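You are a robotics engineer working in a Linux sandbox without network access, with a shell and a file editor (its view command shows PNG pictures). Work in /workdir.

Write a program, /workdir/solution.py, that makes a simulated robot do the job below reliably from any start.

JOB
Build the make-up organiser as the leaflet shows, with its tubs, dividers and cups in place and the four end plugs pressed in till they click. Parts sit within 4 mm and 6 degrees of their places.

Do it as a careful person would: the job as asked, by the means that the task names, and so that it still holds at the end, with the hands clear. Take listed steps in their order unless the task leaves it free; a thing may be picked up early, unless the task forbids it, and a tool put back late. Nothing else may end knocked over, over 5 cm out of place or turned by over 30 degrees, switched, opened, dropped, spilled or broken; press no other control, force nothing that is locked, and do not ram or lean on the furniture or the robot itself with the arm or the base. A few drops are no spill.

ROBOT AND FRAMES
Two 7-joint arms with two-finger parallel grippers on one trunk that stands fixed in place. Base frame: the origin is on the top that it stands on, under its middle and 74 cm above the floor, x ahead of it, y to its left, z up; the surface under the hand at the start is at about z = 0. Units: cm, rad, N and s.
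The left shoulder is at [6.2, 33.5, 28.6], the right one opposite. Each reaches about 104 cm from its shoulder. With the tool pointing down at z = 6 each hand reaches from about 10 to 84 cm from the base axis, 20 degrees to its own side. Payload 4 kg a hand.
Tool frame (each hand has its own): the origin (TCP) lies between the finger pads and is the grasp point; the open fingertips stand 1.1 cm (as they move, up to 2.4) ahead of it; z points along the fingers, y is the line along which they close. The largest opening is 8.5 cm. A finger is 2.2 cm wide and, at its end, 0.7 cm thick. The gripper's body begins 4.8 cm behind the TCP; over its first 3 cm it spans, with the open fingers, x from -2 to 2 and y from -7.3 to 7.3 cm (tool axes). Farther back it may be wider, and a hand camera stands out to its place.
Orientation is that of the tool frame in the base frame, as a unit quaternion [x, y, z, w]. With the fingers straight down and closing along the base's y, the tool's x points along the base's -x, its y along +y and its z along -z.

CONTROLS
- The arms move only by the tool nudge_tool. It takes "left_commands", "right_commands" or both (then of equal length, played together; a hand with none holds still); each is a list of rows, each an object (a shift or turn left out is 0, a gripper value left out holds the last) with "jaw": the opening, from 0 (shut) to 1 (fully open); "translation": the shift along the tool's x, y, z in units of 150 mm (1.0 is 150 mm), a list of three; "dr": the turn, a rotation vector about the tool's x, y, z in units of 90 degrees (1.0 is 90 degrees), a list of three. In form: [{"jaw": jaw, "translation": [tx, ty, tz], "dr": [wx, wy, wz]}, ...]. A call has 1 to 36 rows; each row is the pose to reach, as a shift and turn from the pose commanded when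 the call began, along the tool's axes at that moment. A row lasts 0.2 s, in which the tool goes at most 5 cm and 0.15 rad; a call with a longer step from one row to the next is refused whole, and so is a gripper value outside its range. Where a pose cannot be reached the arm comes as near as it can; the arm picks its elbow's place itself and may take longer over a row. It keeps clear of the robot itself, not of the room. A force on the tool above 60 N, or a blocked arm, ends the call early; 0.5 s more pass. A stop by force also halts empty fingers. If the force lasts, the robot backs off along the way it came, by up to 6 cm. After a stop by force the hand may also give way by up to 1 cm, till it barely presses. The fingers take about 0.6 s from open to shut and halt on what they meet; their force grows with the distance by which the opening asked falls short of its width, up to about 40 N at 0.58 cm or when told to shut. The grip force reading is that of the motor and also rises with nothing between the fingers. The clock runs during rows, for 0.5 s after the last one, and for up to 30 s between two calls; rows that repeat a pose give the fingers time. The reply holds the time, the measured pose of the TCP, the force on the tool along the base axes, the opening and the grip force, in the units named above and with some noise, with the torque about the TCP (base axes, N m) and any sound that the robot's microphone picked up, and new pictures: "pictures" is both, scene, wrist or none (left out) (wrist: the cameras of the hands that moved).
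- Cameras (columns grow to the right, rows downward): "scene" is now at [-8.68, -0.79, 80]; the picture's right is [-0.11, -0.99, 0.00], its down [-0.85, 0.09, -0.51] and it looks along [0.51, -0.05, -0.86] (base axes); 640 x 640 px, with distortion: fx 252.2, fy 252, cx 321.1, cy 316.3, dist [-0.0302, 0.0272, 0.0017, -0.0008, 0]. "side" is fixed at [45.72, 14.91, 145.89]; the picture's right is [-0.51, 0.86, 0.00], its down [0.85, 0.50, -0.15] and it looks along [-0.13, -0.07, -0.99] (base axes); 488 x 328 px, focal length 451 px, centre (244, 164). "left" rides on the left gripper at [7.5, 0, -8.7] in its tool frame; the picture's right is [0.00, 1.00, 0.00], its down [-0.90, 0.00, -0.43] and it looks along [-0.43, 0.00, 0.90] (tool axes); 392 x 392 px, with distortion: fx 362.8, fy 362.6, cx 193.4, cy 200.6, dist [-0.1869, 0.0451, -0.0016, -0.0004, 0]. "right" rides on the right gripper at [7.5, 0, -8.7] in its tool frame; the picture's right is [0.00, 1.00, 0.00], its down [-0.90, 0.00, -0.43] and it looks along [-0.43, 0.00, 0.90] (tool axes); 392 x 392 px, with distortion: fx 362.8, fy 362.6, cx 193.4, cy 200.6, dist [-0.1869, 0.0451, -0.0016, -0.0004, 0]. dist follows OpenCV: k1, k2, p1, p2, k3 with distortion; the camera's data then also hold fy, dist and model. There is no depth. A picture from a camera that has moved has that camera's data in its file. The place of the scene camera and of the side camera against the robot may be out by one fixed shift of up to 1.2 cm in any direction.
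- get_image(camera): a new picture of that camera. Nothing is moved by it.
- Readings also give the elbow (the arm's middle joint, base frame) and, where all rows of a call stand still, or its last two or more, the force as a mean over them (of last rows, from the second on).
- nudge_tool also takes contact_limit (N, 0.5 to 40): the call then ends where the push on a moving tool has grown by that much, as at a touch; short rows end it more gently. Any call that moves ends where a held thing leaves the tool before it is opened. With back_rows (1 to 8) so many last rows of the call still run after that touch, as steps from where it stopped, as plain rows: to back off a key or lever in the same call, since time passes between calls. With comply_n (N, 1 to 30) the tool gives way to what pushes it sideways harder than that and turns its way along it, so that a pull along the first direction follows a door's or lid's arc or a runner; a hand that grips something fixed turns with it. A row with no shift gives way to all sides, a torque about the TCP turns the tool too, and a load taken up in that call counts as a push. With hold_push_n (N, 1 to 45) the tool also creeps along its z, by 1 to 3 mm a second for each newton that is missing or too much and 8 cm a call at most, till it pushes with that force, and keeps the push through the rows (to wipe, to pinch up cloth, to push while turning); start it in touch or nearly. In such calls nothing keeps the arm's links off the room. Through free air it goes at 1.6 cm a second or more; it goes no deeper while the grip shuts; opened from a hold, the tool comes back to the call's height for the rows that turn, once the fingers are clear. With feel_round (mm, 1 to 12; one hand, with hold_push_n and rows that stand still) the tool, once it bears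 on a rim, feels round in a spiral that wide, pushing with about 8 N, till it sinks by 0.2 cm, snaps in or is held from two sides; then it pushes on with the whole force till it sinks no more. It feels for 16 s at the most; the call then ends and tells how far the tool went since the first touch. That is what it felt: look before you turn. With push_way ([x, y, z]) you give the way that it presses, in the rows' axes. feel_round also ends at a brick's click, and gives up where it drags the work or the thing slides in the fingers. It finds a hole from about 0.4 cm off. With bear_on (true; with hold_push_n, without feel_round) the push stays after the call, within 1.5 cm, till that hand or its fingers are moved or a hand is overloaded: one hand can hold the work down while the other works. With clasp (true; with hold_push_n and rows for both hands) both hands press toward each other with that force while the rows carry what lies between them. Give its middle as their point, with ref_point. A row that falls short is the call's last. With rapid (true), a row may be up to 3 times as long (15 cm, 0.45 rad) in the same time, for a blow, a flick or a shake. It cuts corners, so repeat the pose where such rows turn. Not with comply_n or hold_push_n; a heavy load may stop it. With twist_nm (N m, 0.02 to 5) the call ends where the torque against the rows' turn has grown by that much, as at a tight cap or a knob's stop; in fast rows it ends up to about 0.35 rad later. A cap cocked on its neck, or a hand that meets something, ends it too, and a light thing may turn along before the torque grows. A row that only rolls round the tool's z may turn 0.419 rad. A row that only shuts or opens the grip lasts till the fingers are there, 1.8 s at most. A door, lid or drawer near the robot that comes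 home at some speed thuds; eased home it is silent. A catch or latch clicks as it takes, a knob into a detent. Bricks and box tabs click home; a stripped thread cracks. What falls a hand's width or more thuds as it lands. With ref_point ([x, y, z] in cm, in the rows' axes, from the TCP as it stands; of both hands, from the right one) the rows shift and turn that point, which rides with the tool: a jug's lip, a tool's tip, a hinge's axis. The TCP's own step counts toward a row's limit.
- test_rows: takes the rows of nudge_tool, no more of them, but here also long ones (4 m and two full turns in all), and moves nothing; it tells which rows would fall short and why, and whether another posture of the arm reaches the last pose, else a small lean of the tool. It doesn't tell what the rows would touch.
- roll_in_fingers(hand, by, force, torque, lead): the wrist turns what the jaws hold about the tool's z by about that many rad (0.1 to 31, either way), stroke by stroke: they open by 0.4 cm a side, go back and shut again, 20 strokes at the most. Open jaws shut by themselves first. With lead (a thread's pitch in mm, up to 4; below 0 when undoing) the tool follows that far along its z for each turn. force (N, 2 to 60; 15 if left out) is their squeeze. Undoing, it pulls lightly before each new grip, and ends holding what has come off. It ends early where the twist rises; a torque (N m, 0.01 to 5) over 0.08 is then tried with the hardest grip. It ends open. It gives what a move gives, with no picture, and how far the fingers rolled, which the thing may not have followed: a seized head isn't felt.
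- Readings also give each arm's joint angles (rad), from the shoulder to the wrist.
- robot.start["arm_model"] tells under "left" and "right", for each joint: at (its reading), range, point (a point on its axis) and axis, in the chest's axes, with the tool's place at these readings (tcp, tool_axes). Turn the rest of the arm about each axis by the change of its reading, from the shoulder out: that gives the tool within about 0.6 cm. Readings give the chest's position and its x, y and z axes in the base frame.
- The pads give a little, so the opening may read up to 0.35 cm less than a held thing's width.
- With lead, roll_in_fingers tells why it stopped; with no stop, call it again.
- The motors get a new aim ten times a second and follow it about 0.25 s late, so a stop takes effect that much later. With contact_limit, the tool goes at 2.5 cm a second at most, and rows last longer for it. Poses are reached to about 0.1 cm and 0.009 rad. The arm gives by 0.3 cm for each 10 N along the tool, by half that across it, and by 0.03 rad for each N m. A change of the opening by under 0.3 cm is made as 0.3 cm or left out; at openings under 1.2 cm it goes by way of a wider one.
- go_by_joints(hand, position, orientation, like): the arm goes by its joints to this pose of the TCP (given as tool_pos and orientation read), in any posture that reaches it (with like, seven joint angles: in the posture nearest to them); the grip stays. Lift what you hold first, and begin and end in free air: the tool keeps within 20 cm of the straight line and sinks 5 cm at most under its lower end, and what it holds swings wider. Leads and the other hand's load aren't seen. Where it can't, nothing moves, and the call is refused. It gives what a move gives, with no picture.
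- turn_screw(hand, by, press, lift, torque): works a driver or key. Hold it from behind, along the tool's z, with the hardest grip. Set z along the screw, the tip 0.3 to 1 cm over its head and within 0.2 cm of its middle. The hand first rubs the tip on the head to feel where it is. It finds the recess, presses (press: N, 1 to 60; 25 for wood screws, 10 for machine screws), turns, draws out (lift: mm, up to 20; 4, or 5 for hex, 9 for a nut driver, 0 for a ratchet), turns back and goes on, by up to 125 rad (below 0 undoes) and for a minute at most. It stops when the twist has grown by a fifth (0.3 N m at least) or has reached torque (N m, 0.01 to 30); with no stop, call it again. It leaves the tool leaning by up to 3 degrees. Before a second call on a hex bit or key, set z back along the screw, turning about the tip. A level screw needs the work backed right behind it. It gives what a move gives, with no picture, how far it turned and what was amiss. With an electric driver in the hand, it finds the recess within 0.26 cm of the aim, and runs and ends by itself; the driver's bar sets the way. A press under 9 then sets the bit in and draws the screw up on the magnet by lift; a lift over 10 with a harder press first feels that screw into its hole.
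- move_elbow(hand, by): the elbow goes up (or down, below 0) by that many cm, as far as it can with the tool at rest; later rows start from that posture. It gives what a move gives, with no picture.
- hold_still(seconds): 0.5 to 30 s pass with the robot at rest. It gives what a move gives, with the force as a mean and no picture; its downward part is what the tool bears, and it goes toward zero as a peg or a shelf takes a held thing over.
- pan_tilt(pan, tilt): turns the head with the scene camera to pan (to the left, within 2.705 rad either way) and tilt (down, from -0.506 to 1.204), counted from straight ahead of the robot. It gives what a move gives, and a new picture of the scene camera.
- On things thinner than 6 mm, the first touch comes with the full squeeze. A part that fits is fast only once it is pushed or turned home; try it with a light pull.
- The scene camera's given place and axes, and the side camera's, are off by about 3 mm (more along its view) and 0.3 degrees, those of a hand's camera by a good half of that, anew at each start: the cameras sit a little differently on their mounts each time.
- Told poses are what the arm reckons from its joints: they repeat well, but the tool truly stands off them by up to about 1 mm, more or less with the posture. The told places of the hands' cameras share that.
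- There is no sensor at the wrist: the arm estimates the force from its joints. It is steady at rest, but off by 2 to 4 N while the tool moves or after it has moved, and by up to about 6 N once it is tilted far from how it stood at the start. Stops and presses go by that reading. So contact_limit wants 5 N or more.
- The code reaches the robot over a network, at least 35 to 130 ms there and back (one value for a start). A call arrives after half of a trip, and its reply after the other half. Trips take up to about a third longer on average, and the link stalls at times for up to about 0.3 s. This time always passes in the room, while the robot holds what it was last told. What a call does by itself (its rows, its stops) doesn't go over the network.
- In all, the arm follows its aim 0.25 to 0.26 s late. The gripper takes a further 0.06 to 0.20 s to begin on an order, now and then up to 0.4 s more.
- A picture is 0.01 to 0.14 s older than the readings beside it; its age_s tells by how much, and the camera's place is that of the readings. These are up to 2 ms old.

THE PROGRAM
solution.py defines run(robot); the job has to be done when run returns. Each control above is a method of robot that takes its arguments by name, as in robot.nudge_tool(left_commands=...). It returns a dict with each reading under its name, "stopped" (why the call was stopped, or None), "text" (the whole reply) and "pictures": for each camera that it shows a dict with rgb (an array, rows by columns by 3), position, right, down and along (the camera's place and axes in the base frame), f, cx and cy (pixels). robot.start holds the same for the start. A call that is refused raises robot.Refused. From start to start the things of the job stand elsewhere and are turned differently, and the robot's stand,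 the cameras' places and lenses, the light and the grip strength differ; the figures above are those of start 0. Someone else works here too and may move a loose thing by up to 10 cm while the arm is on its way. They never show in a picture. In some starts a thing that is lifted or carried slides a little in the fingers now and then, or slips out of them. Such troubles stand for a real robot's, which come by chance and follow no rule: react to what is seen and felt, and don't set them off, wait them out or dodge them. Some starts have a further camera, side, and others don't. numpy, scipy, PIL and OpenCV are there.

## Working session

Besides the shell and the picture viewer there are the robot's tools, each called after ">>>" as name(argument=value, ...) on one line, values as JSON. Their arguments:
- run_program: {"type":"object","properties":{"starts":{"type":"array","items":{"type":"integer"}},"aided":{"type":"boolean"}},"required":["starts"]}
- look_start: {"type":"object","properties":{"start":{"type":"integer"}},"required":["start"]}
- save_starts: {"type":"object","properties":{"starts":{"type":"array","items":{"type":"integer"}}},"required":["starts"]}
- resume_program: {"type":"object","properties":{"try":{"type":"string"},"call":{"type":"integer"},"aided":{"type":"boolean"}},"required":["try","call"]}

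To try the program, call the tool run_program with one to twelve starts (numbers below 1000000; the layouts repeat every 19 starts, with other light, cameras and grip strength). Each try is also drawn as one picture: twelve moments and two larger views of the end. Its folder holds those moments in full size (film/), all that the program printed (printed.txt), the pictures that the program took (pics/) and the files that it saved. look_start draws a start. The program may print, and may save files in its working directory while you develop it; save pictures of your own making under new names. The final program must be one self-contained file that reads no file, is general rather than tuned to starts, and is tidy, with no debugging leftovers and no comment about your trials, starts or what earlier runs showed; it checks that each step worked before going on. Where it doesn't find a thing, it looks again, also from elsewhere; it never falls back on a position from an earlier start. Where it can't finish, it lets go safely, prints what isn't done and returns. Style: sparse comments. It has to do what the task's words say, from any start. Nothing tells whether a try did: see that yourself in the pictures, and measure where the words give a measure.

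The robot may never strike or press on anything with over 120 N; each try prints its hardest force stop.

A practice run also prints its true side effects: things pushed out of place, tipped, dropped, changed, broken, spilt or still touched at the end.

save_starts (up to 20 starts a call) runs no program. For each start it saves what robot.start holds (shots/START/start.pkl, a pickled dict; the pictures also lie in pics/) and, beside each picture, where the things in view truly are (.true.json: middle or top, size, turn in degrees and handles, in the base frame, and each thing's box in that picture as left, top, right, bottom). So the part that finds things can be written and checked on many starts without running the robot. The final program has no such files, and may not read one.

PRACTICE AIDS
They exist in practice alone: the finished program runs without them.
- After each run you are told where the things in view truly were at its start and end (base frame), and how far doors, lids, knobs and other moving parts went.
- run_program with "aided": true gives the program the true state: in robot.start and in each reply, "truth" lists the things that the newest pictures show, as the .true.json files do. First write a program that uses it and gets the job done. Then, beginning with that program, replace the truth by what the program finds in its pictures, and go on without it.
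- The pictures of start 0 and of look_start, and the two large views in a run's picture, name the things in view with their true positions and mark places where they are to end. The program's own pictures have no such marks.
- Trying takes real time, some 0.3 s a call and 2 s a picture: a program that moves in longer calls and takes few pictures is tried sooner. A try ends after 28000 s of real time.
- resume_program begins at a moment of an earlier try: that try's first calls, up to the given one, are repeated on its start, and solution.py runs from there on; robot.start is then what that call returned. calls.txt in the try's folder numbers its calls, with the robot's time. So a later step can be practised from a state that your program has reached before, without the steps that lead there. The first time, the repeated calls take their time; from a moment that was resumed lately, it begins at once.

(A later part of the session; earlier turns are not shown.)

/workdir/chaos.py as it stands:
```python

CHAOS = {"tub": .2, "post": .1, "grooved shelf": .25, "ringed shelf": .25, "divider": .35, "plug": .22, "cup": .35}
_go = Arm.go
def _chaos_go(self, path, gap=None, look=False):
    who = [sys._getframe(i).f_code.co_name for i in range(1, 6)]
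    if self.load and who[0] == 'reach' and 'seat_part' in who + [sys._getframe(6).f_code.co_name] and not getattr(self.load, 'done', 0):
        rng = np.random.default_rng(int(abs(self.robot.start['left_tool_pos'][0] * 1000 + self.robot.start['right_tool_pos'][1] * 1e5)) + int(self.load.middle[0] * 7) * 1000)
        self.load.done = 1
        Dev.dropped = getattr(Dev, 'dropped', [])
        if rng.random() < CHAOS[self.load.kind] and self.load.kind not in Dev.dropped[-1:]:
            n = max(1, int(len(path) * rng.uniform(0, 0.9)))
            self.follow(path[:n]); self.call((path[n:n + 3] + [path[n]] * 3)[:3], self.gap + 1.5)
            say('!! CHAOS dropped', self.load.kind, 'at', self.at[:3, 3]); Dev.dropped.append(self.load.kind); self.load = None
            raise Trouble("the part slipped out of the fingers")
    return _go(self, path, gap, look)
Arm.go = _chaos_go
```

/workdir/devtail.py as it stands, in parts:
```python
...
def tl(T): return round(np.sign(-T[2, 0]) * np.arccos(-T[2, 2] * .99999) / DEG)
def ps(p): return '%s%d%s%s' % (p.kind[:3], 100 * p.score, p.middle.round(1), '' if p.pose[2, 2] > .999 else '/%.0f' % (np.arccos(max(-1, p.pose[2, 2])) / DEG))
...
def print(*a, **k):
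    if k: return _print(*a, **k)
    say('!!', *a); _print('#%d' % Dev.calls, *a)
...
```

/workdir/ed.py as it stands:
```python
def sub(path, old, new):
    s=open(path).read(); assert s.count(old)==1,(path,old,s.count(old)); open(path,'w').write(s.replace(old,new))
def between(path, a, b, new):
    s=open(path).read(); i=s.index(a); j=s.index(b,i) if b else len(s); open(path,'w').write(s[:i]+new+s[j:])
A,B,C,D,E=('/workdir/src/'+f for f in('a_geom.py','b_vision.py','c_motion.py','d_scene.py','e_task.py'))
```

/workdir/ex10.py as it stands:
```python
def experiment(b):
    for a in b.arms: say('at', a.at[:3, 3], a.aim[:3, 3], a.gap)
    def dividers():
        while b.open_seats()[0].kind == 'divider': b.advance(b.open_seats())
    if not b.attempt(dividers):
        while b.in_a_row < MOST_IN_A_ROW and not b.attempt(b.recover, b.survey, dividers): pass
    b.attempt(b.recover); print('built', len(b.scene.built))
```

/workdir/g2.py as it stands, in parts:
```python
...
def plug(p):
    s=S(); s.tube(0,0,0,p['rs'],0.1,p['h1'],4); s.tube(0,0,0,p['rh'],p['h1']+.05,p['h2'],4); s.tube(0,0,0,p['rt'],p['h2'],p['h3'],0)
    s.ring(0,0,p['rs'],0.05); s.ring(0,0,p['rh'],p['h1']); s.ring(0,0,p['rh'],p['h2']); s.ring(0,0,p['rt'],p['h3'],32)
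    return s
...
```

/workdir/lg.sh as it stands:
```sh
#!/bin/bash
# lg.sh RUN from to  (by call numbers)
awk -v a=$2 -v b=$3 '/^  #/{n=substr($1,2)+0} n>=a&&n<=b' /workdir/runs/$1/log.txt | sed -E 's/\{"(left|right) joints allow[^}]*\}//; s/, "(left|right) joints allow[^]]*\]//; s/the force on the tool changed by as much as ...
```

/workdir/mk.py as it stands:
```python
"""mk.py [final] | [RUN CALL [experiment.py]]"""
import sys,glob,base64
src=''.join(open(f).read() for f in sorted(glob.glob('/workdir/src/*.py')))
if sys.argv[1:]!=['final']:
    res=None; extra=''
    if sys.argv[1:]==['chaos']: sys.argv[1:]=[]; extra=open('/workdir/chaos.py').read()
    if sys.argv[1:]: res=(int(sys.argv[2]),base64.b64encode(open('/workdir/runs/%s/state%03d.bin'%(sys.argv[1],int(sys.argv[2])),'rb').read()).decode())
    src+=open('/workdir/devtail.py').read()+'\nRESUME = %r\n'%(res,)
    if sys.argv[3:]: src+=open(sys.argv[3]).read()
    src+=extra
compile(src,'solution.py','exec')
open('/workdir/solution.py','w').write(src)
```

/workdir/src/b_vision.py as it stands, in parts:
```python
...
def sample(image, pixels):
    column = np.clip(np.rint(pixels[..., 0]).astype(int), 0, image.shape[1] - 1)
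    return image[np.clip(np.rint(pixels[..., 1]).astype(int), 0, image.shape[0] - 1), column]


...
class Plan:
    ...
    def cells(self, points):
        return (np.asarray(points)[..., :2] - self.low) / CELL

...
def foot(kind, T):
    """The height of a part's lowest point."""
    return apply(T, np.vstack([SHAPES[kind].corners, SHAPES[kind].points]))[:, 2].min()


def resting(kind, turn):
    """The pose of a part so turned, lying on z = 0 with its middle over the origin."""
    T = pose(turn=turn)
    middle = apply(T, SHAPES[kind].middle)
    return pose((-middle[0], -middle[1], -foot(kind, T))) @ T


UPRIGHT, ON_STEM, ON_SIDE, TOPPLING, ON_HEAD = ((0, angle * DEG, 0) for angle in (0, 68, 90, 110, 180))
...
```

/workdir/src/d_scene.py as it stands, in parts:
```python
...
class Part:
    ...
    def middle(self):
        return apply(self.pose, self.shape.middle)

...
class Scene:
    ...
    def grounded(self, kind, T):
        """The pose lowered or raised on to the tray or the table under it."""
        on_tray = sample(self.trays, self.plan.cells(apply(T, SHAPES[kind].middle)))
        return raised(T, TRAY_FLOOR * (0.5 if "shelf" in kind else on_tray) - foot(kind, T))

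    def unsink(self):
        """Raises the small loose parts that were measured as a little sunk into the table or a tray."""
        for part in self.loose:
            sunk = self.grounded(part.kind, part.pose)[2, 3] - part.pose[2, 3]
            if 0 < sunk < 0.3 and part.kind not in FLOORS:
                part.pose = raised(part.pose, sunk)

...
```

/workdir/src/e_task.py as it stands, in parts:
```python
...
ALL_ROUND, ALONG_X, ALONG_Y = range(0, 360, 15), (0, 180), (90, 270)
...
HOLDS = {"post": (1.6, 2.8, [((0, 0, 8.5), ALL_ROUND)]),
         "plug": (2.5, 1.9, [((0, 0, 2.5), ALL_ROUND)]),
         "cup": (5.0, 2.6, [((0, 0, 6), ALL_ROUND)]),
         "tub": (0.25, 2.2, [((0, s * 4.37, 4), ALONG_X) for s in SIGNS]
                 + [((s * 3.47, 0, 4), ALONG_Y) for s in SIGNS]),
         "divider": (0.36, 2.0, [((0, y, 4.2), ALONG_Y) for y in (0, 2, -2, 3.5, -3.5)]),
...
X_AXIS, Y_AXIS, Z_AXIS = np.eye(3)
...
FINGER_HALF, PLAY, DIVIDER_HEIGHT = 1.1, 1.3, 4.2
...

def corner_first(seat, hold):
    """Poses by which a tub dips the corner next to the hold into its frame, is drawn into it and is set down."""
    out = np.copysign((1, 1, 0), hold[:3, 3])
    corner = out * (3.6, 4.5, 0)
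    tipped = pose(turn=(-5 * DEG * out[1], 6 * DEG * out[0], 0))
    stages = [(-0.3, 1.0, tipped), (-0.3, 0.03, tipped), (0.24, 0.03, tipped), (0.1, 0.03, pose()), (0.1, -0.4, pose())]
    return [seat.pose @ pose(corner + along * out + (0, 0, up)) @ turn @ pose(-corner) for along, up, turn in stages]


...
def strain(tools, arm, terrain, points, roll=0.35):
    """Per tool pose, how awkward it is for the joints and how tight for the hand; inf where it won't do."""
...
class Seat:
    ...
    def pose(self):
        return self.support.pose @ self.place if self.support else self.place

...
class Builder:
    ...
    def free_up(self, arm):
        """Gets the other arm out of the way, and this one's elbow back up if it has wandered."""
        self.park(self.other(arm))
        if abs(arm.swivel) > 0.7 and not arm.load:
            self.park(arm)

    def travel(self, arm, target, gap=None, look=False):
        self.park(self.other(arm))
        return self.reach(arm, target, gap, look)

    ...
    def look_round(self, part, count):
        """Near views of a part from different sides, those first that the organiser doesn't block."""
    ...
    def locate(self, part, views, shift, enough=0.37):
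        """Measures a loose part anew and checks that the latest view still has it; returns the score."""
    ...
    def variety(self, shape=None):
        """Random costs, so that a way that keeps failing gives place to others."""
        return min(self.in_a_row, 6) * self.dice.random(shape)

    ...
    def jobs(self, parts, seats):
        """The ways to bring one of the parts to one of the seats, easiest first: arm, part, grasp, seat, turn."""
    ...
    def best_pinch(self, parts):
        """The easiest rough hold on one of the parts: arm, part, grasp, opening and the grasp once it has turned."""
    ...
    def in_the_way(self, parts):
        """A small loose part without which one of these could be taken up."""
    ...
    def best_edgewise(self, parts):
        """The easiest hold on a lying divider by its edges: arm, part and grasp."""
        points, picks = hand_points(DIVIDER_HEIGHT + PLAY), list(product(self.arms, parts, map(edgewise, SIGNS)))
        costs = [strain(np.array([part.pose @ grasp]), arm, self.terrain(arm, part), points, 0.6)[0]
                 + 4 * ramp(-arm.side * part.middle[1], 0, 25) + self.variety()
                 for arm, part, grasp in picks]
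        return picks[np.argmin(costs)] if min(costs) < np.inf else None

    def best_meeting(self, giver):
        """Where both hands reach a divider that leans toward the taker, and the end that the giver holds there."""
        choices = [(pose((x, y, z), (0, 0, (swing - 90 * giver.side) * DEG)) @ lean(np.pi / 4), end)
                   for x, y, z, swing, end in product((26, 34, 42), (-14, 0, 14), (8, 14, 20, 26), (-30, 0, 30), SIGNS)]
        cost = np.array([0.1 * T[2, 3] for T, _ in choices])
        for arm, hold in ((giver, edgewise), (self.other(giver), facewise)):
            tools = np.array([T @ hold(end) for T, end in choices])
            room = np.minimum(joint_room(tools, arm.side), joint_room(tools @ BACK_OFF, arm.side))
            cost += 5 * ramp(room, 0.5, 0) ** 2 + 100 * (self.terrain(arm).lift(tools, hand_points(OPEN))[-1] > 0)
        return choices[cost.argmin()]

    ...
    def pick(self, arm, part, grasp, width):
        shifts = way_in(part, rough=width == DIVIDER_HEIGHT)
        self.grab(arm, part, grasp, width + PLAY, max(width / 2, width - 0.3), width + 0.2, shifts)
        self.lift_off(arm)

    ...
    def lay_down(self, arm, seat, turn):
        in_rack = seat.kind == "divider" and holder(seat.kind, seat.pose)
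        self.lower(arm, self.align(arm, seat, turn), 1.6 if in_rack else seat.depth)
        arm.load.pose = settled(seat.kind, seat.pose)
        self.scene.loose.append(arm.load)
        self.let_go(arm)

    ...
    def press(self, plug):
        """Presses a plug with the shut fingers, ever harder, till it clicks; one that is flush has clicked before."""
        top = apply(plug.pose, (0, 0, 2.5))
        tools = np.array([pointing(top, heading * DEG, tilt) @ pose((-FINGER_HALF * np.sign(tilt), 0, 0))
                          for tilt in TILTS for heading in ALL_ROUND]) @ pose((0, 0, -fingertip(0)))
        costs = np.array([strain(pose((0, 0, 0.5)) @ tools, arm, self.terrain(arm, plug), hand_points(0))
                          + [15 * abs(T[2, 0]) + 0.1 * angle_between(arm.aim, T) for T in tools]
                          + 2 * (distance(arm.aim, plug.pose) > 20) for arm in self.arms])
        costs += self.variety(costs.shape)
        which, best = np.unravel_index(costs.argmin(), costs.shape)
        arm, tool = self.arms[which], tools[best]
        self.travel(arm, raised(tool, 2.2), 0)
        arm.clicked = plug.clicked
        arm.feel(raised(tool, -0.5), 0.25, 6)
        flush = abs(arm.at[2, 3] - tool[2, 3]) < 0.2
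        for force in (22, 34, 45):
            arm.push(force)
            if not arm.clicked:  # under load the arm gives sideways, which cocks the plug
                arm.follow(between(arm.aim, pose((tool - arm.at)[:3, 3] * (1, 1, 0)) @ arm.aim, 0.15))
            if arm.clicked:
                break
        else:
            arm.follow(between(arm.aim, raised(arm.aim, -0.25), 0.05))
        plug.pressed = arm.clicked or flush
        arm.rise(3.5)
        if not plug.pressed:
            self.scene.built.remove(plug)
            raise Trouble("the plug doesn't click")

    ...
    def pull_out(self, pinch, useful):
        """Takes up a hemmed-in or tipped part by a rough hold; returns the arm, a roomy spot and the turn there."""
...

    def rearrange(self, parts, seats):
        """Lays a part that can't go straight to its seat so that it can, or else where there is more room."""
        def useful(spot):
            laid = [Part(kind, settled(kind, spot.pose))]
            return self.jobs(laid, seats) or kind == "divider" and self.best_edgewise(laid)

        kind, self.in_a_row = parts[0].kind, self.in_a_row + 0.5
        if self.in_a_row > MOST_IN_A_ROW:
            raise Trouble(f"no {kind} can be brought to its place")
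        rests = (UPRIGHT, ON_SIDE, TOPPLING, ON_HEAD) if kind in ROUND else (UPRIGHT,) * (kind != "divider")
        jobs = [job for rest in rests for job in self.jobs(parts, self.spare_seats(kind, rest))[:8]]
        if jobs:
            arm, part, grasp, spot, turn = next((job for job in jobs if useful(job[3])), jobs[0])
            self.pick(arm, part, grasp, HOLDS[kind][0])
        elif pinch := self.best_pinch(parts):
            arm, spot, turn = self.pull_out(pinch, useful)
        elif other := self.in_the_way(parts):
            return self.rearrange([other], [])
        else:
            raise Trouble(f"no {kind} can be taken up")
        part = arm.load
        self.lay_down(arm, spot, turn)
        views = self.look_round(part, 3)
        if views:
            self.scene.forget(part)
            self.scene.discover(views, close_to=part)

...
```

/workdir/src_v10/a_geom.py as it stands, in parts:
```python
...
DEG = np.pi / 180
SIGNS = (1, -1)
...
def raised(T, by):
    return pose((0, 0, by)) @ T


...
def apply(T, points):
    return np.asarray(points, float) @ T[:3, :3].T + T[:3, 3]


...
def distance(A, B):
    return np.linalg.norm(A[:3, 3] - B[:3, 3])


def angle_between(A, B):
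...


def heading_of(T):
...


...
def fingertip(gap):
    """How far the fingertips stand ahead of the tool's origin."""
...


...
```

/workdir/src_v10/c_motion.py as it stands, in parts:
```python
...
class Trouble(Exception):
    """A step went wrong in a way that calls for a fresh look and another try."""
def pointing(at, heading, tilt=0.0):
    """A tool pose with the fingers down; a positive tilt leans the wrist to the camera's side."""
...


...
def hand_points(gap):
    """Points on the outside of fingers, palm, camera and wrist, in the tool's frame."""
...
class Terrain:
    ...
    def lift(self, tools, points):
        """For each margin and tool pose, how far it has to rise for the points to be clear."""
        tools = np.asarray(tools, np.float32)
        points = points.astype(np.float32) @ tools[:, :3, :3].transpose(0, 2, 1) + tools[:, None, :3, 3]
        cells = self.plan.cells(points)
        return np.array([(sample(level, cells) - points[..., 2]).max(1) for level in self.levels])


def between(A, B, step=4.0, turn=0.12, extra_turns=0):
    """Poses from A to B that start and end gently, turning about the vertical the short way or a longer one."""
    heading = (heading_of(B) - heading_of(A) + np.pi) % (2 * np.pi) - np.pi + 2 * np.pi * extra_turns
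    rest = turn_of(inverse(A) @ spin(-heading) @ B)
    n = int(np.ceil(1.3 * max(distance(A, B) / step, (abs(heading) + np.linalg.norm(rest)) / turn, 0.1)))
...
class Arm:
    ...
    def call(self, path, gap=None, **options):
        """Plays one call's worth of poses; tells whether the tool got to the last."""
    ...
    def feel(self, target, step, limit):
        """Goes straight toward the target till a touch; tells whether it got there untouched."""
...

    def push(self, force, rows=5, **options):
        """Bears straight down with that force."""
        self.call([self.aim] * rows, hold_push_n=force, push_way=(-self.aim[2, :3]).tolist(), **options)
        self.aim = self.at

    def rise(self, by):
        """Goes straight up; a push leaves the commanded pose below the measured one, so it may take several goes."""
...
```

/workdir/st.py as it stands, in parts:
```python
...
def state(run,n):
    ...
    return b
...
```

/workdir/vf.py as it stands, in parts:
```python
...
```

View /workdir/v/o.png

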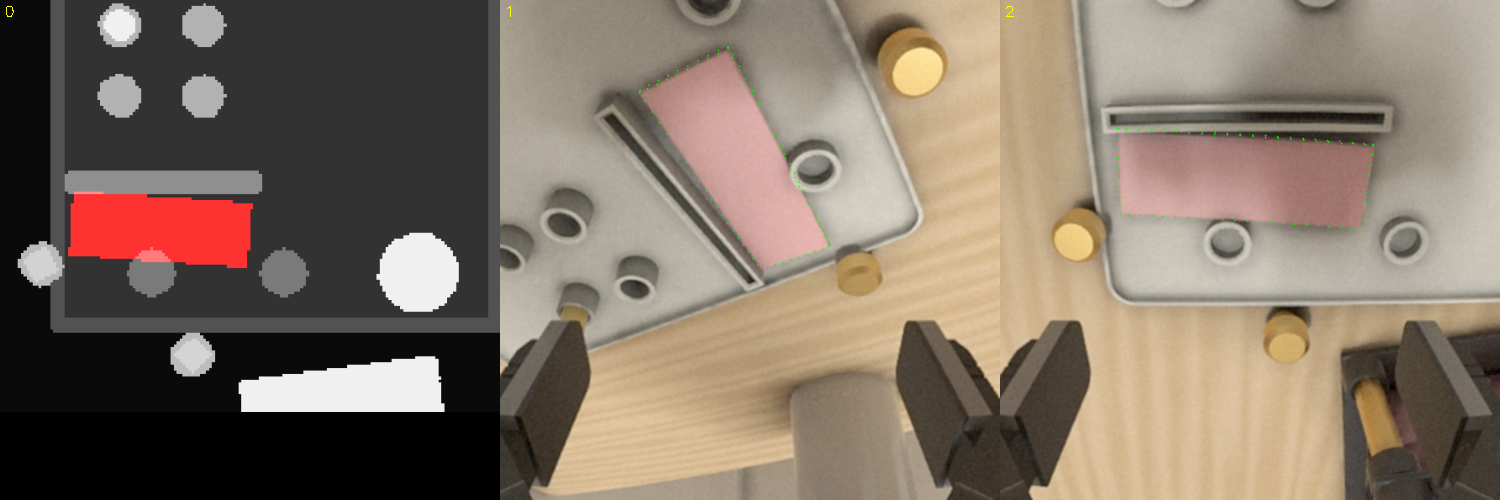

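```bash
cd /workdir && cp -r src src_v10b && cat > e3.py <<'EOF'
from ed import *
sub(C,'''        return np.array([(sample(level, cells) - points[..., 2]).max(1) for level in self.levels])
''','''        return np.array([(sample(level, cells) - points[..., 2]).max(1) for level in self.levels])

    def rubbing(self, poses, points):
        """How many of the points would rub on something in these poses, the floor aside."""
        points = np.vstack([apply(T, points) for T in poses])
        return (sample(self.levels[0], self.plan.cells(points)) > points[:, 2] + 0.3).sum()
''')
sub(C,'''    def push(self, force, rows=5, **options):
        """Bears straight down with that force."""
        self.call([self.aim] * rows, hold_push_n=force, push_way=(-self.aim[2, :3]).tolist(), **options)
''','''    def push(self, force, path=(), **options):
        """Bears straight down with that force, and goes on so along the path."""
        self.call([self.aim] * 5 + list(path), hold_push_n=force, push_way=(-self.aim[2, :3]).tolist(), **options)
''')
sub(E,'''def corner_first(seat, hold):''','''def slides(part, end):
    """The ways, in steps of 1 cm, along which a lying divider may be drawn by that end after a small shift and turn."""
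    along = end * part.pose[:3, 1] * (1, 1, 0)
    for aside, turn in product(np.arange(-4, 5) * 0.2, np.arange(-10, 11, 2) * DEG):
        frame = pose(part.middle + aside * np.cross(Z_AXIS, along), (0, 0, turn))
        yield [frame @ pose(by * along - part.middle) @ part.pose for by in range(10)]


def corner_first(seat, hold):''')
sub(E,'''    def best_meeting(self, giver):''','''    def best_drag(self, parts):
        """How a hemmed-in divider is drawn to where it can be taken by its edges: the part, its end and its way."""
        for part, end in product([part for part in parts if part.middle[2] < 3 and part.pose[2, 0] < -0.9], SIGNS):
            terrain, nose = self.terrain(self.arms[int(part.middle[1] < 0)], part), [(0.18, 6 * end, 2.1)]
            way = min(slides(part, end), key=lambda way: terrain.rubbing(way, part.shape.points))
            for n in range(3, len(way)):
                if not terrain.rubbing(way[1:n + 1], nose) and self.best_edgewise([Part(part.kind, way[n - 1])]):
                    return part, end, way[:n + 1]
        return None

    def best_poke(self, part, spots):
        """The arm and the pose with which the shut fingers best bear on a part at the first spot and on to the rest."""
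        tools = np.array([pointing(spots[0], heading * DEG, tilt) @ pose((-FINGER_HALF * np.sign(tilt), 0, 0))
                          for tilt in TILTS for heading in ALL_ROUND]) @ pose((0, 0, -fingertip(0)))
        shifts, costs = [pose(spot - spots[0] + (0, 0, 0.5)) for spot in spots], []
        for arm in self.arms:
            terrain, far = self.terrain(arm, part), distance(arm.aim, part.pose) > 20
            costs.append(np.max([strain(shift @ tools, arm, terrain, hand_points(0)) for shift in shifts], 0)
                         + [15 * abs(T[2, 0]) + 0.1 * angle_between(arm.aim, T) + 2 * far for T in tools])
        costs = costs + self.variety(np.shape(costs))
        which, best = np.unravel_index(costs.argmin(), costs.shape)
        return self.arms[which], tools[best]

    def best_meeting(self, giver):''')
between(E,'''        top = apply(plug.pose, (0, 0, 2.5))
''','''        self.travel(arm, raised(tool, 2.2), 0)
        arm.clicked = plug.clicked''','''        arm, tool = self.best_poke(plug, [apply(plug.pose, (0, 0, 2.5))])
''')
sub(E,'''    def rearrange(self, parts, seats):''','''    def drag(self, part, end, way):
        """Draws a lying divider along the way, with the shut fingers on its face near the leading end."""
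        spots = [apply(T, (-0.18, 4 * end, 2.1)) for T in [part.pose] + way]
        arm, tool = self.best_poke(part, spots)
        self.free_up(arm)
        self.locate(part, [self.travel(arm, raised(tool, 2.2), 0, True)], 0.4)
        arm.feel(raised(tool, -0.5), 0.25, 6)
        first, last = (pose(spot - spots[0]) @ arm.aim for spot in (spots[1], spots[-1]))
        arm.push(9, between(arm.aim, first, 0.4) + between(first, last, 0.55))
        arm.rise(4)
        part.pose = way[-1]

    def rearrange(self, parts, seats):''')
between(E,'''        if jobs:
            arm, part, grasp, spot, turn = next''','''        views = self.look_round(part, 3)
        if views:''','''        pinch = not jobs and self.best_pinch(parts)
        wedged = kind == "divider" and (not pinch or pinch[1].pose[2, 0] > -0.99)
        if jobs:
            arm, part, grasp, spot, turn = next((job for job in jobs if useful(job[3])), jobs[0])
            self.pick(arm, part, grasp, HOLDS[kind][0])
            self.lay_down(arm, spot, turn)
        elif drag := wedged and self.best_drag(parts):
            part = drag[0]
            self.drag(*drag)
        elif pinch:
            part = pinch[1]
            self.lay_down(*self.pull_out(pinch, useful))
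        elif other := self.in_the_way(parts):
            return self.rearrange([other], [])
        else:
            raise Trouble(f"no {kind} can be taken up")
''')
EOF
python e3.py; awk 'length>120' src/*.py; grep -n "\.push(" src/*.py devtail.py; grep -n "def settled" -A12 src/b_vision.py; cat > u16.py <<'EOF'
from st import *
for run,n in (('055_start108',372),('054_start108',277),('054_start108',334)):
    b=state(run,n); sc=b.scene; sc.unsink()
    parts=[p for p in sc.loose if p.kind=='divider']; t=time.time(); d=b.best_drag(parts)
    print(run,n,[ps(p) for p in parts],parts[0].pose[2,0],'%.1fs'%(time.time()-t))
    if d:
        part,end,way=d; spots=[apply(T,(-0.18,4*end,2.1)) for T in [part.pose]+way]; print(end,len(way),spots[0],spots[1],spots[-1],heading_of(way[0])/DEG)
        arm,tool=b.best_poke(part,spots); print(arm.name,tool[:3,3],tl(tool),heading_of(tool)/DEG, len(between(pose(spots[0]),pose(spots[1]),.4)+between(pose(spots[1]),pose(spots[-1]),.55)))
EOF
python u16.py
```

```text
src/e_task.py:590:                arm.push(14 if feel else 10, **feel)
src/e_task.py:632:            arm.push(force)
src/e_task.py:702:        arm.push(9, between(arm.aim, first, 0.4) + between(first, last, 0.55))
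410:def settled(kind, T):
411-    """The same pose in a standard form: a round part's y level, a divider's z upward and its x downward."""
412-    if kind in ROUND:
413-        return pose(T[:3, 3], (0, 0, np.arctan2(T[1, 2], T[0, 2]))) @ lean(np.arccos(np.clip(T[2, 2], -1, 1)))
414-    if kind == "divider":
415-        T = T @ flip(kind) if T[2, 2] < 0 else T
416-        return T @ spin(np.pi * (T[2, 0] > 0))
417-    return T
418-
419-
420-def hollowness(kind, T, views, cover):
421-    """Above 0 where the pictures show a part's mouth as a hollow: darker than its rim and unevenly shaded."""
422-    rings, vote = [apply(T, MOUTHS[kind].points * (size, size, 1)) for size in (1, 0.75, 0.35)], 0
055_start108 372 ['div69[30.8 28.3  0.7]/90'] -0.9999919566340902 1.5s
1 9 [34.78 28.05  0.88] [34.79 28.47  0.88] [42.78 28.75  0.88] -87.9841842283737
left [34.34 28.05  3.47] 15 180.0 21
054_start108 277 ['div74[32.  27.9  1.3]/73'] -0.9568738440919444 1.9s
054_start108 334 ['div73[30.7 27.3  1.4]/71'] -0.9453373530555119 1.8s
```

```bash
cd /workdir && cat > e4.py <<'EOF'
from ed import *
between(E,'''def slides(part, end):''','''def corner_first(seat, hold):''','''def slides(at, heading, end):
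    """The ways, in steps of 1 cm, along which a flat divider may be drawn by that end after a small shift and turn."""
    for aside, turn in product(np.arange(-6, 7) * 0.2, np.arange(-10, 11, 2) * DEG):
        frame = pose(at, (0, 0, heading + turn))
        yield [frame @ pose((aside, end * by, 0)) @ resting("divider", ON_SIDE) for by in range(10)]


''')
sub(E,'''            way = min(slides(part, end), key=lambda way: terrain.rubbing(way, part.shape.points))
''','''            floor = foot(part.kind, self.scene.grounded(part.kind, part.pose))
            ways = slides((*part.middle[:2], floor), heading_of(part.pose), end)
            way = min(ways, key=lambda way: terrain.rubbing(way, part.shape.points))
''')
EOF
python e4.py; awk 'length>120' src/*.py; python u16.py
```

```text
055_start108 372 ['div69[30.8 28.3  0.7]/90'] -0.9999919566340902 1.6s
1 9 [34.78 28.05  0.88] [34.79 28.47  0.86] [42.78 28.75  0.86] -87.9841842283737
left [34.34 28.05  3.47] 15 180.0 21
054_start108 277 ['div74[32.  27.9  1.3]/73'] -0.9568738440919444 1.4s
1 8 [35.97 27.83  1.49] [35.97 28.52  0.86] [42.97 28.51  0.86] -90.10411744601839
left [35.54 27.95  4.09] 15 165.0 21
054_start108 334 ['div73[30.7 27.3  1.4]/71'] -0.9453373530555119 0.2s
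```

```bash
cd /workdir && cat > u17.py <<'EOF'
from st import *
b=state('054_start108',334); sc=b.scene; sc.unsink()
part=[p for p in sc.loose if p.kind=='divider'][0]; print(part.corners, heading_of(part.pose)/DEG)
terrain=b.terrain(b.arms[0],part)
for end in SIGNS:
    W=list(slides((*part.middle[:2],.5),heading_of(part.pose),end)); r=[terrain.rubbing(w,part.shape.points) for w in W]
    for i in np.argsort(r)[:3]:
        w=W[i]; nose=[(0.18,6*end,2.1)]
        print(end,r[i],apply(w[0],nose[0]),apply(w[-1],nose[0]),[int(terrain.rubbing([T],nose)) for T in w])
print([(k,T[:2,3].round(1)) for k,T in sc.stands])
EOF
python u17.py
```

```text
[[25.48 30.79  0.88]
 [24.45 26.96  2.25]
 [37.06 27.66  0.84]
 [36.03 23.82  2.21]
 [25.45 30.68  0.54]
 [24.41 26.85  1.91]
 [37.03 27.54  0.5 ]
 [36.   23.71  1.87]] -105.15537254358081
1 99 [36.61 25.52  0.5 ] [45.57 24.71  0.5 ] [0, 1, 1, 1, 1, 0, 0, 0, 0, 0]
1 114 [36.57 25.51  0.5 ] [45.5  24.39  0.5 ] [0, 1, 1, 1, 1, 0, 0, 0, 0, 0]
1 116 [36.62 25.72  0.5 ] [45.59 24.91  0.5 ] [0, 0, 1, 1, 1, 0, 0, 0, 0, 1]
-1 170 [24.65 26.6   0.5 ] [15.69 27.41  0.5 ] [0, 1, 1, 1, 0, 0, 0, 0, 0, 0]
-1 181 [24.71 28.3   0.5 ] [16.32 31.55  0.5 ] [0, 1, 0, 0, 0, 0, 0, 0, 0, 0]
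-1 182 [24.64 26.81  0.5 ] [15.71 27.93  0.5 ] [0, 1, 1, 0, 0, 0, 0, 0, 0, 0]
[('post', array([ 31.4, -25. ])), ('post', array([ 25.9, -24.2])), ('post', array([33.7, 37.3])), ('post', array([33.7, 42.2])), ('post', array([28. , 37.4])), ('divider', array([31. , 31.5])), ('divider', array([ 29.5, -18.9]))]
```

```bash
cd /workdir && cat > e5.py <<'EOF'
from ed import *
sub(E,'''product(np.arange(-6, 7) * 0.2, np.arange(-10, 11, 2) * DEG):''','''sorted(product(np.arange(-8, 9) * 0.2, np.arange(-20, 21, 2) * DEG), key=np.linalg.norm):''')
sub(E,'''between(arm.aim, first, 0.4) + between(first, last, 0.55))''','''between(arm.aim, first, 0.6) + between(first, last, 0.6))''')
EOF
python e5.py; awk 'length>120' src/*.py; python u16.py; grep -n "^37[0-9] \|^4[0-9][0-9] \|^5[0-9][0-9] " runs/055_start108/calls.txt | awk '{print $1,$2}' | sed -n '/:48[0-9] /p' | tr '\n' ';'; ./lg.sh 055_start108 372 372 100; ./lg.sh 054_start108 277 277 100; grep -n " 10[12][0-9]\.[0-9] s" runs/054_start108/calls.txt | cut -c1-40 | tr '\n' ';'
```

```text
055_start108 372 ['div69[30.8 28.3  0.7]/90'] -0.9999919566340902 1.8s
1 9 [34.78 28.05  0.88] [34.79 28.47  0.86] [42.78 28.75  0.86] -87.9841842283737
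left [34.34 28.05  3.47] 15 180.0 21
054_start108 277 ['div74[32.  27.9  1.3]/73'] -0.9568738440919444 1.2s
1 7 [35.97 27.83  1.49] [36.15 28.01  0.86] [41.86 29.86  0.86] -72.10411744601839
left [35.53 27.83  4.09] 15 180.0 18
054_start108 334 ['div73[30.7 27.3  1.4]/71'] -0.9453373530555119 0.5s
480:480 1264.6;481:481 1266.1;482:482 1267.5;483:483 1268.9;484:484 1271.0;485:485 1277.3;486:486 1278.6;487:487 1281.4;488:488 1285.5;489:489 1287.9; #372 1271/96s l n7 at [30.81 27.1 13.42] F [-1. 2. -2.] gap 8.47 q3 .2 ey 31 
 found v363-372 on None: div69[30.8 28.3 .7]/90 DOUBT MISSING []
== divider after call 372
!! Trouble: no divider can be taken up.
== recover after call 372
 #277 1020/203s r n14 at [41.83 10.63 24.51] F [-. -. 1.] gap 8.50 q3 -.6 ey 19 
 fit5 measure_stack v[277] d [-.05 -.01 -.01] r [-. . .] s .68 at [44.24 7.59 7.89]
 fit6 measure_seated v[277] d [-.04 .04 -. ] r [-.5 .4 -.3] s .83 at [43.74 10.99 9.68]
== divider after call 277
 job left div74[32. 27.9 1.3]/73 tilt 17 in part 88 open 7.4 pull_out
387:387 1013.2 s nudge_tool;388:388 1016.2 s nudge_tool;389:389 1019.7 s nudge_tool;390:390 1023.3 s move_elbow;391:391 1027.3 s nudge_tool;
```

```bash
cd /workdir && cat > e6.py <<'EOF'
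from ed import *
sub(E,'''            way = min(ways, key=lambda way: terrain.rubbing(way, part.shape.points))
''','''            way = min(ways, key=lambda way: terrain.rubbing(way, face))
''')
sub(E,'''its end and its way."""
''','''its end and its way."""
        face = np.array(list(product([0.18], np.linspace(-5.7, 5.7, 24), np.linspace(0.3, 3.9, 15))))
''')
EOF
python e6.py; python u16.py; sed -i 's/terrain.rubbing(w,part.shape.points)/terrain.rubbing(w,np.array(list(product([0.18], np.linspace(-5.7, 5.7, 24), np.linspace(0.3, 3.9, 15)))))/' u17.py; python u17.py | sed -n 9,15p
```

```text
055_start108 372 ['div69[30.8 28.3  0.7]/90'] -0.9999919566340902 1.8s
1 9 [34.78 28.05  0.88] [34.79 28.73  0.86] [42.79 28.73  0.86] -89.9841842283737
left [34.34 28.05  3.47] 15 180.0 22
054_start108 277 ['div74[32.  27.9  1.3]/73'] -0.9568738440919444 1.5s
1 8 [35.97 27.83  1.49] [35.97 28.72  0.86] [42.97 28.71  0.86] -90.10411744601839
left [35.54 27.95  4.09] 15 165.0 21
054_start108 334 ['div73[30.7 27.3  1.4]/71'] -0.9453373530555119 1.6s
1 9 [34.61 26.26  1.53] [34.72 28.71  0.86] [42.72 28.83  0.86] -89.15537254358081
left [34.17 26.26  4.13] 15 180.0 28
1 17 [36.72 28.74  0.5 ] [45.72 28.87  0.5 ] [0, 0, 0, 0, 0, 0, 0, 0, 0, 0]
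1 30 [36.77 28.73  0.5 ] [45.77 28.55  0.5 ] [0, 0, 0, 0, 0, 0, 0, 0, 0, 0]
1 40 [36.67 28.75  0.5 ] [45.66 29.2   0.5 ] [0, 0, 0, 0, 0, 0, 0, 0, 0, 0]
-1 309 [24.81 28.78  0.5 ] [15.83 29.28  0.5 ] [0, 1, 0, 0, 0, 0, 0, 0, 0, 0]
-1 313 [24.77 28.77  0.5 ] [15.77 28.96  0.5 ] [0, 1, 0, 0, 0, 0, 0, 0, 0, 0]
-1 315 [24.87 28.99  0.5 ] [15.91 29.8   0.5 ] [0, 1, 0, 0, 0, 0, 0, 0, 0, 0]
[('post', array([ 31.4, -25. ])), ('post', array([ 25.9, -24.2])), ('post', array([33.7, 37.3])), ('post', array([33.7, 42.2])), ('post', array([28. , 37.4])), ('divider', array([31. , 31.5])), ('divider', array([ 29.5, -18.9]))]
```

```bash
cd /workdir && awk 'length>120' src/*.py; python mk.py 055_start108 372 ex10.py
```

```text
(no output)
```

>>> resume_program(try="055_start108", call=484)

```text
start 108: the program ran to its end; ended at 1987 s after 326 calls; force stops 0; side effects: none; picture: runs/056_start108/film.png
truly, at the start (base frame, cm): rack base middle [44.3, 7.8, 1.3], turned -83.0 degrees; grooved shelf middle [52.1, 40.4, 2.0], turned -93.0 degrees; ringed shelf middle [45.9, -38.4, 2.0], turned -2.0 degrees; rack post middle [28.2, 37.3, 4.8], turned -90.0 degrees; rack post middle [28.2, 42.1, 4.8], turned -90.0 degrees; rack post middle [33.8, 37.3, 4.8], turned -90.0 degrees; rack post middle [33.8, 42.1, 4.8], turned -90.0 degrees; little tub middle [31.0, 48.7, 2.5], turned -90.0 degrees; brush cup middle [48.5, 25.3, 3.5], turned -90.0 degrees; shelf divider middle [31.0, 31.5, 2.6], turned -90.0 degrees; rack post middle [25.9, -24.3, 4.8], turned -98.0 degrees; rack post middle [25.3, -29.0, 4.8], turned -98.0 degrees; rack post middle [31.5, -25.0, 4.8], turned -98.0 degrees; rack post middle [30.8, -29.8, 4.8], turned -98.0 degrees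; little tub middle [27.2, -35.9, 2.5], turned -98.0 degrees; brush cup middle [44.6, -15.1, 3.5], turned 73.0 degrees
truly, at the end (base frame, cm): rack base middle [44.3, 7.7, 1.3], turned -82.0 degrees; grooved shelf middle [44.3, 7.7, 9.6], turned -82.0 degrees; ringed shelf middle [45.9, -38.4, 2.0], turned -2.0 degrees; rack post middle [31.0, 42.1, 4.8], turned -92.0 degrees; rack post middle [48.2, 18.1, 5.1], turned -81.0 degrees; rack post middle [40.3, -2.8, 5.1], turned 158.0 degrees; little tub middle [43.8, 11.7, 2.8], turned 98.0 degrees; brush cup middle [50.4, 24.4, 3.5], turned -92.0 degrees; shelf divider middle [33.7, 27.5, 1.2], turned -100.0 degrees; rack post middle [25.9, -24.3, 4.8], turned -98.0 degrees; rack post middle [25.3, -29.0, 4.8], turned -98.0 degrees; rack post middle [30.8, -29.8, 4.8], turned -98.0 degrees; little tub middle [44.9, 3.5, 2.8], turned -82.0 degrees; brush cup middle [44.6, -15.1, 3.5], turned 73.0 degrees; shelf divider middle [43.8, 11.1, 11.8], turned 98.0 degrees; end plug middle [22.6, 25.9, 1.3], turned 10.0 degrees
#463 Trouble: the fingers met something at the divider.
#587 Trouble: the fingers missed the divider.
#632 Trouble: the part slipped out of the fingers.
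#694 Trouble: no divider is to be found.
#698 built 9
#698 calls 698 real 674 s
```

```bash
cd /workdir && ./lg.sh 056_start108 373 388 170; ./lg.sh 056_start108 389 698 150 | grep -v "^ #\|^ fit\|^== recover" | cut -c1-140 | head -50; grep -c hold_push runs/056_start108/log.txt; grep hold_push runs/056_start108/log.txt | cut -c1-110
```

```text
 #373 1277/7s l n9 at [31.27 27.16 12.68] F [-1. 1. .] gap .00 q3 .2 ey 30 
 #374 1278/8s l n4 at [31.8 27.28 11.76] F [-. 1. -1.] gap .00 q3 .1 ey 30 
 #375 1280/10s l n4 at [32.19 27.28 11.86] F [-. . -2.] gap .00 q3 -.0 ey 31 
 #376 1281/11s l n3 at [32.64 27.35 11.85] F [-1. 3. -.] gap .00 q3 -.1 ey 32 
 #377 1282/12s l n3 at [32.86 27.41 11.83] F [1. . -1.] gap .00 q3 -.2 ey 34 
 #378 1284/13s l n3 at [33.39 27.44 11.79] F [1. 2. 1.] gap .00 q3 -.4 ey 36 
 #379 1285/14s l n2 at [33.52 27.49 11.83] F [-. 1. -1.] gap .00 q3 -.5 ey 38 
 #380 1286/14s move_ l n0 {'by': 20} at [33.55 27.47 11.8 ] F [. 1. -1.] gap .00 q3 -.5 ey 38 
 #381 1286/15s move_ l n0 {'by': 20} at [33.56 27.47 11.8 ] F [. 1. -1.] gap .00 q3 -.5 ey 38 
 #382 1287/16s l n1 at [33.71 27.52 11.84] F [. 2. 2.] gap .00 q3 -.6 ey 39 
 #383 1288/17s move_ l n0 {'by': 20} at [33.74 27.53 11.85] F [1. 2. 2.] gap .00 q3 -.6 ey 39 
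 #384 1289/18s move_ l n0 {'by': 20} at [33.74 27.53 11.85] F [1. 2. 1.] gap .00 q3 -.6 ey 39 
 #385 1290/19s l n1 at [33.84 27.51 11.86] F [-. 2. -2.] gap .00 q3 -.6 ey 40 
 #386 1292/20s move_ l n0 {'by': 20} at [33.78 27.53 11.79] F [-1. 1. -2.] gap .00 q3 -.3 ey 36 
 #387 1292/21s l n1 at [33.92 27.56 11.82] F [. -. .] gap .00 q3 -.3 ey 37 
 #388 1294/22s l n2 at [34.17 27.62 11.84] F [. -. -1.] gap .00 q3 -.4 ey 38 
 found v411-423 on None: div63[32.7 28.1 .8]/87 DOUBT MISSING []
== divider after call 423
 found v440-448 on None: div67[32.8 28.1 .7]/89 DOUBT MISSING []
== divider after call 448
 job left div67[32.8 28.1 .7]/89 tilt 2 in part 90 open 7.4 pull_out
!! Trouble: the fingers met something at the divider.
 found v471-487 on None: cup73[50.5 25.5 3.5] pos76[29.8 41.7 4.7] DOUBT div71[32.9 28.2 .6]/90 div65[32.8 28.2 .6]/87 div63[32.9 28.2 .6]/9
 found v493-502 on None: div68[32.9 28.1 .7]/90 DOUBT MISSING []
== divider after call 502
 found v535-547 on None: div64[32.9 28.1 .7]/87 DOUBT MISSING []
== divider after call 547
 found v562-570 on None: div59[34.4 28.2 .7]/88 DOUBT MISSING []
== divider after call 570
 job left div59[34.4 28.2 .8]/88 tilt 2 in part 90 open 6.8 pull_out
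!! Trouble: the fingers missed the divider.
 found v595-611 on None: DOUBT div70[34.1 28.1 .6]/90 div65[34.1 28.1 .5]/92 div62[34.1 28.1 .5]/90 MISSING ['divider']
 found v616-625 on None: div67[34.1 28. .7]/90 DOUBT MISSING []
== divider after call 625
 job left div67[34.1 28. .7]/90 tilt 0 in part 90 open 7.4 pull_out
!! Trouble: the part slipped out of the fingers.
 found v639-653 on None: DOUBT div67[33.1 27.5 1.2]/109 div66[33.1 27.5 1.3]/109 div63[33.1 27.4 .7]/90 MISSING ['divider']
 found v659-673 on None: div72[33.1 27.5 1.2]/72 DOUBT MISSING []
== divider after call 673
 found v685-694 on None: DOUBT MISSING ['divider']
== divider after call 694
!! Trouble: no divider is to be found.
!! built 9
!! calls 698 real 674 s
5
  #398 1312/43s nudge l n25 {'hold_push_n': 9} at [42.25 28.35  3.1 ] F [-7.  4.  9.] gap 0.00 q3 -0.2 ey 40 
  #433 1378/103s nudge l n20 {'hold_push_n': 9} at [42.31 28.97  2.9 ] F [-9.  0. 10.] gap 0.00 q3 -0.3 ey 37 
  #522 1576/296s nudge l n25 {'hold_push_n': 9} at [44.54 29.03  2.89] F [-7.  1.  6.] gap 0.00 q3 -0.2 ey 35 
  #556 1647/365s nudge l n25 {'hold_push_n': 9} at [44.49 28.61  2.91] F [-10.   2.  12.] gap 0.00 q3 0.1 ey 2
  #682 1956/647s nudge l n28 {'hold_push_n': 9} at [45.01 28.44  2.9 ] F [-6.  3.  8.] gap 0.00 q3 0.5 ey 21 
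```

```bash
cd /workdir && cp -r src src_drag && cp src_v10b/*.py src/ && python mk.py final && cp solution.py final_v11.py && awk 'length>120' solution.py; python -m pyflakes solution.py 2>&1 | head; grep -n "drag\|best_poke\|racks" solution.py; diff final_v10.py final_v11.py | grep -c '^[<>]'; grep -n "has turned\|held_well\|def learn_room" solution.py
```

```text
python3.13: No module named pyflakes
90
1059:    def learn_room(self, views):
1675:        """The easiest rough hold on one of the parts: arm, part, grasp, opening and the grasp once it has turned."""
1917:            raise Trouble(f"the {part.kind} has turned in the fingers")
1968:        held_well = self.check_grip(arm, arm.move(arm.aim, look=True))
1977:        seat.depth = 0 if held_well else 3  # it may hang lower than it is thought to, so feel down from higher up
```

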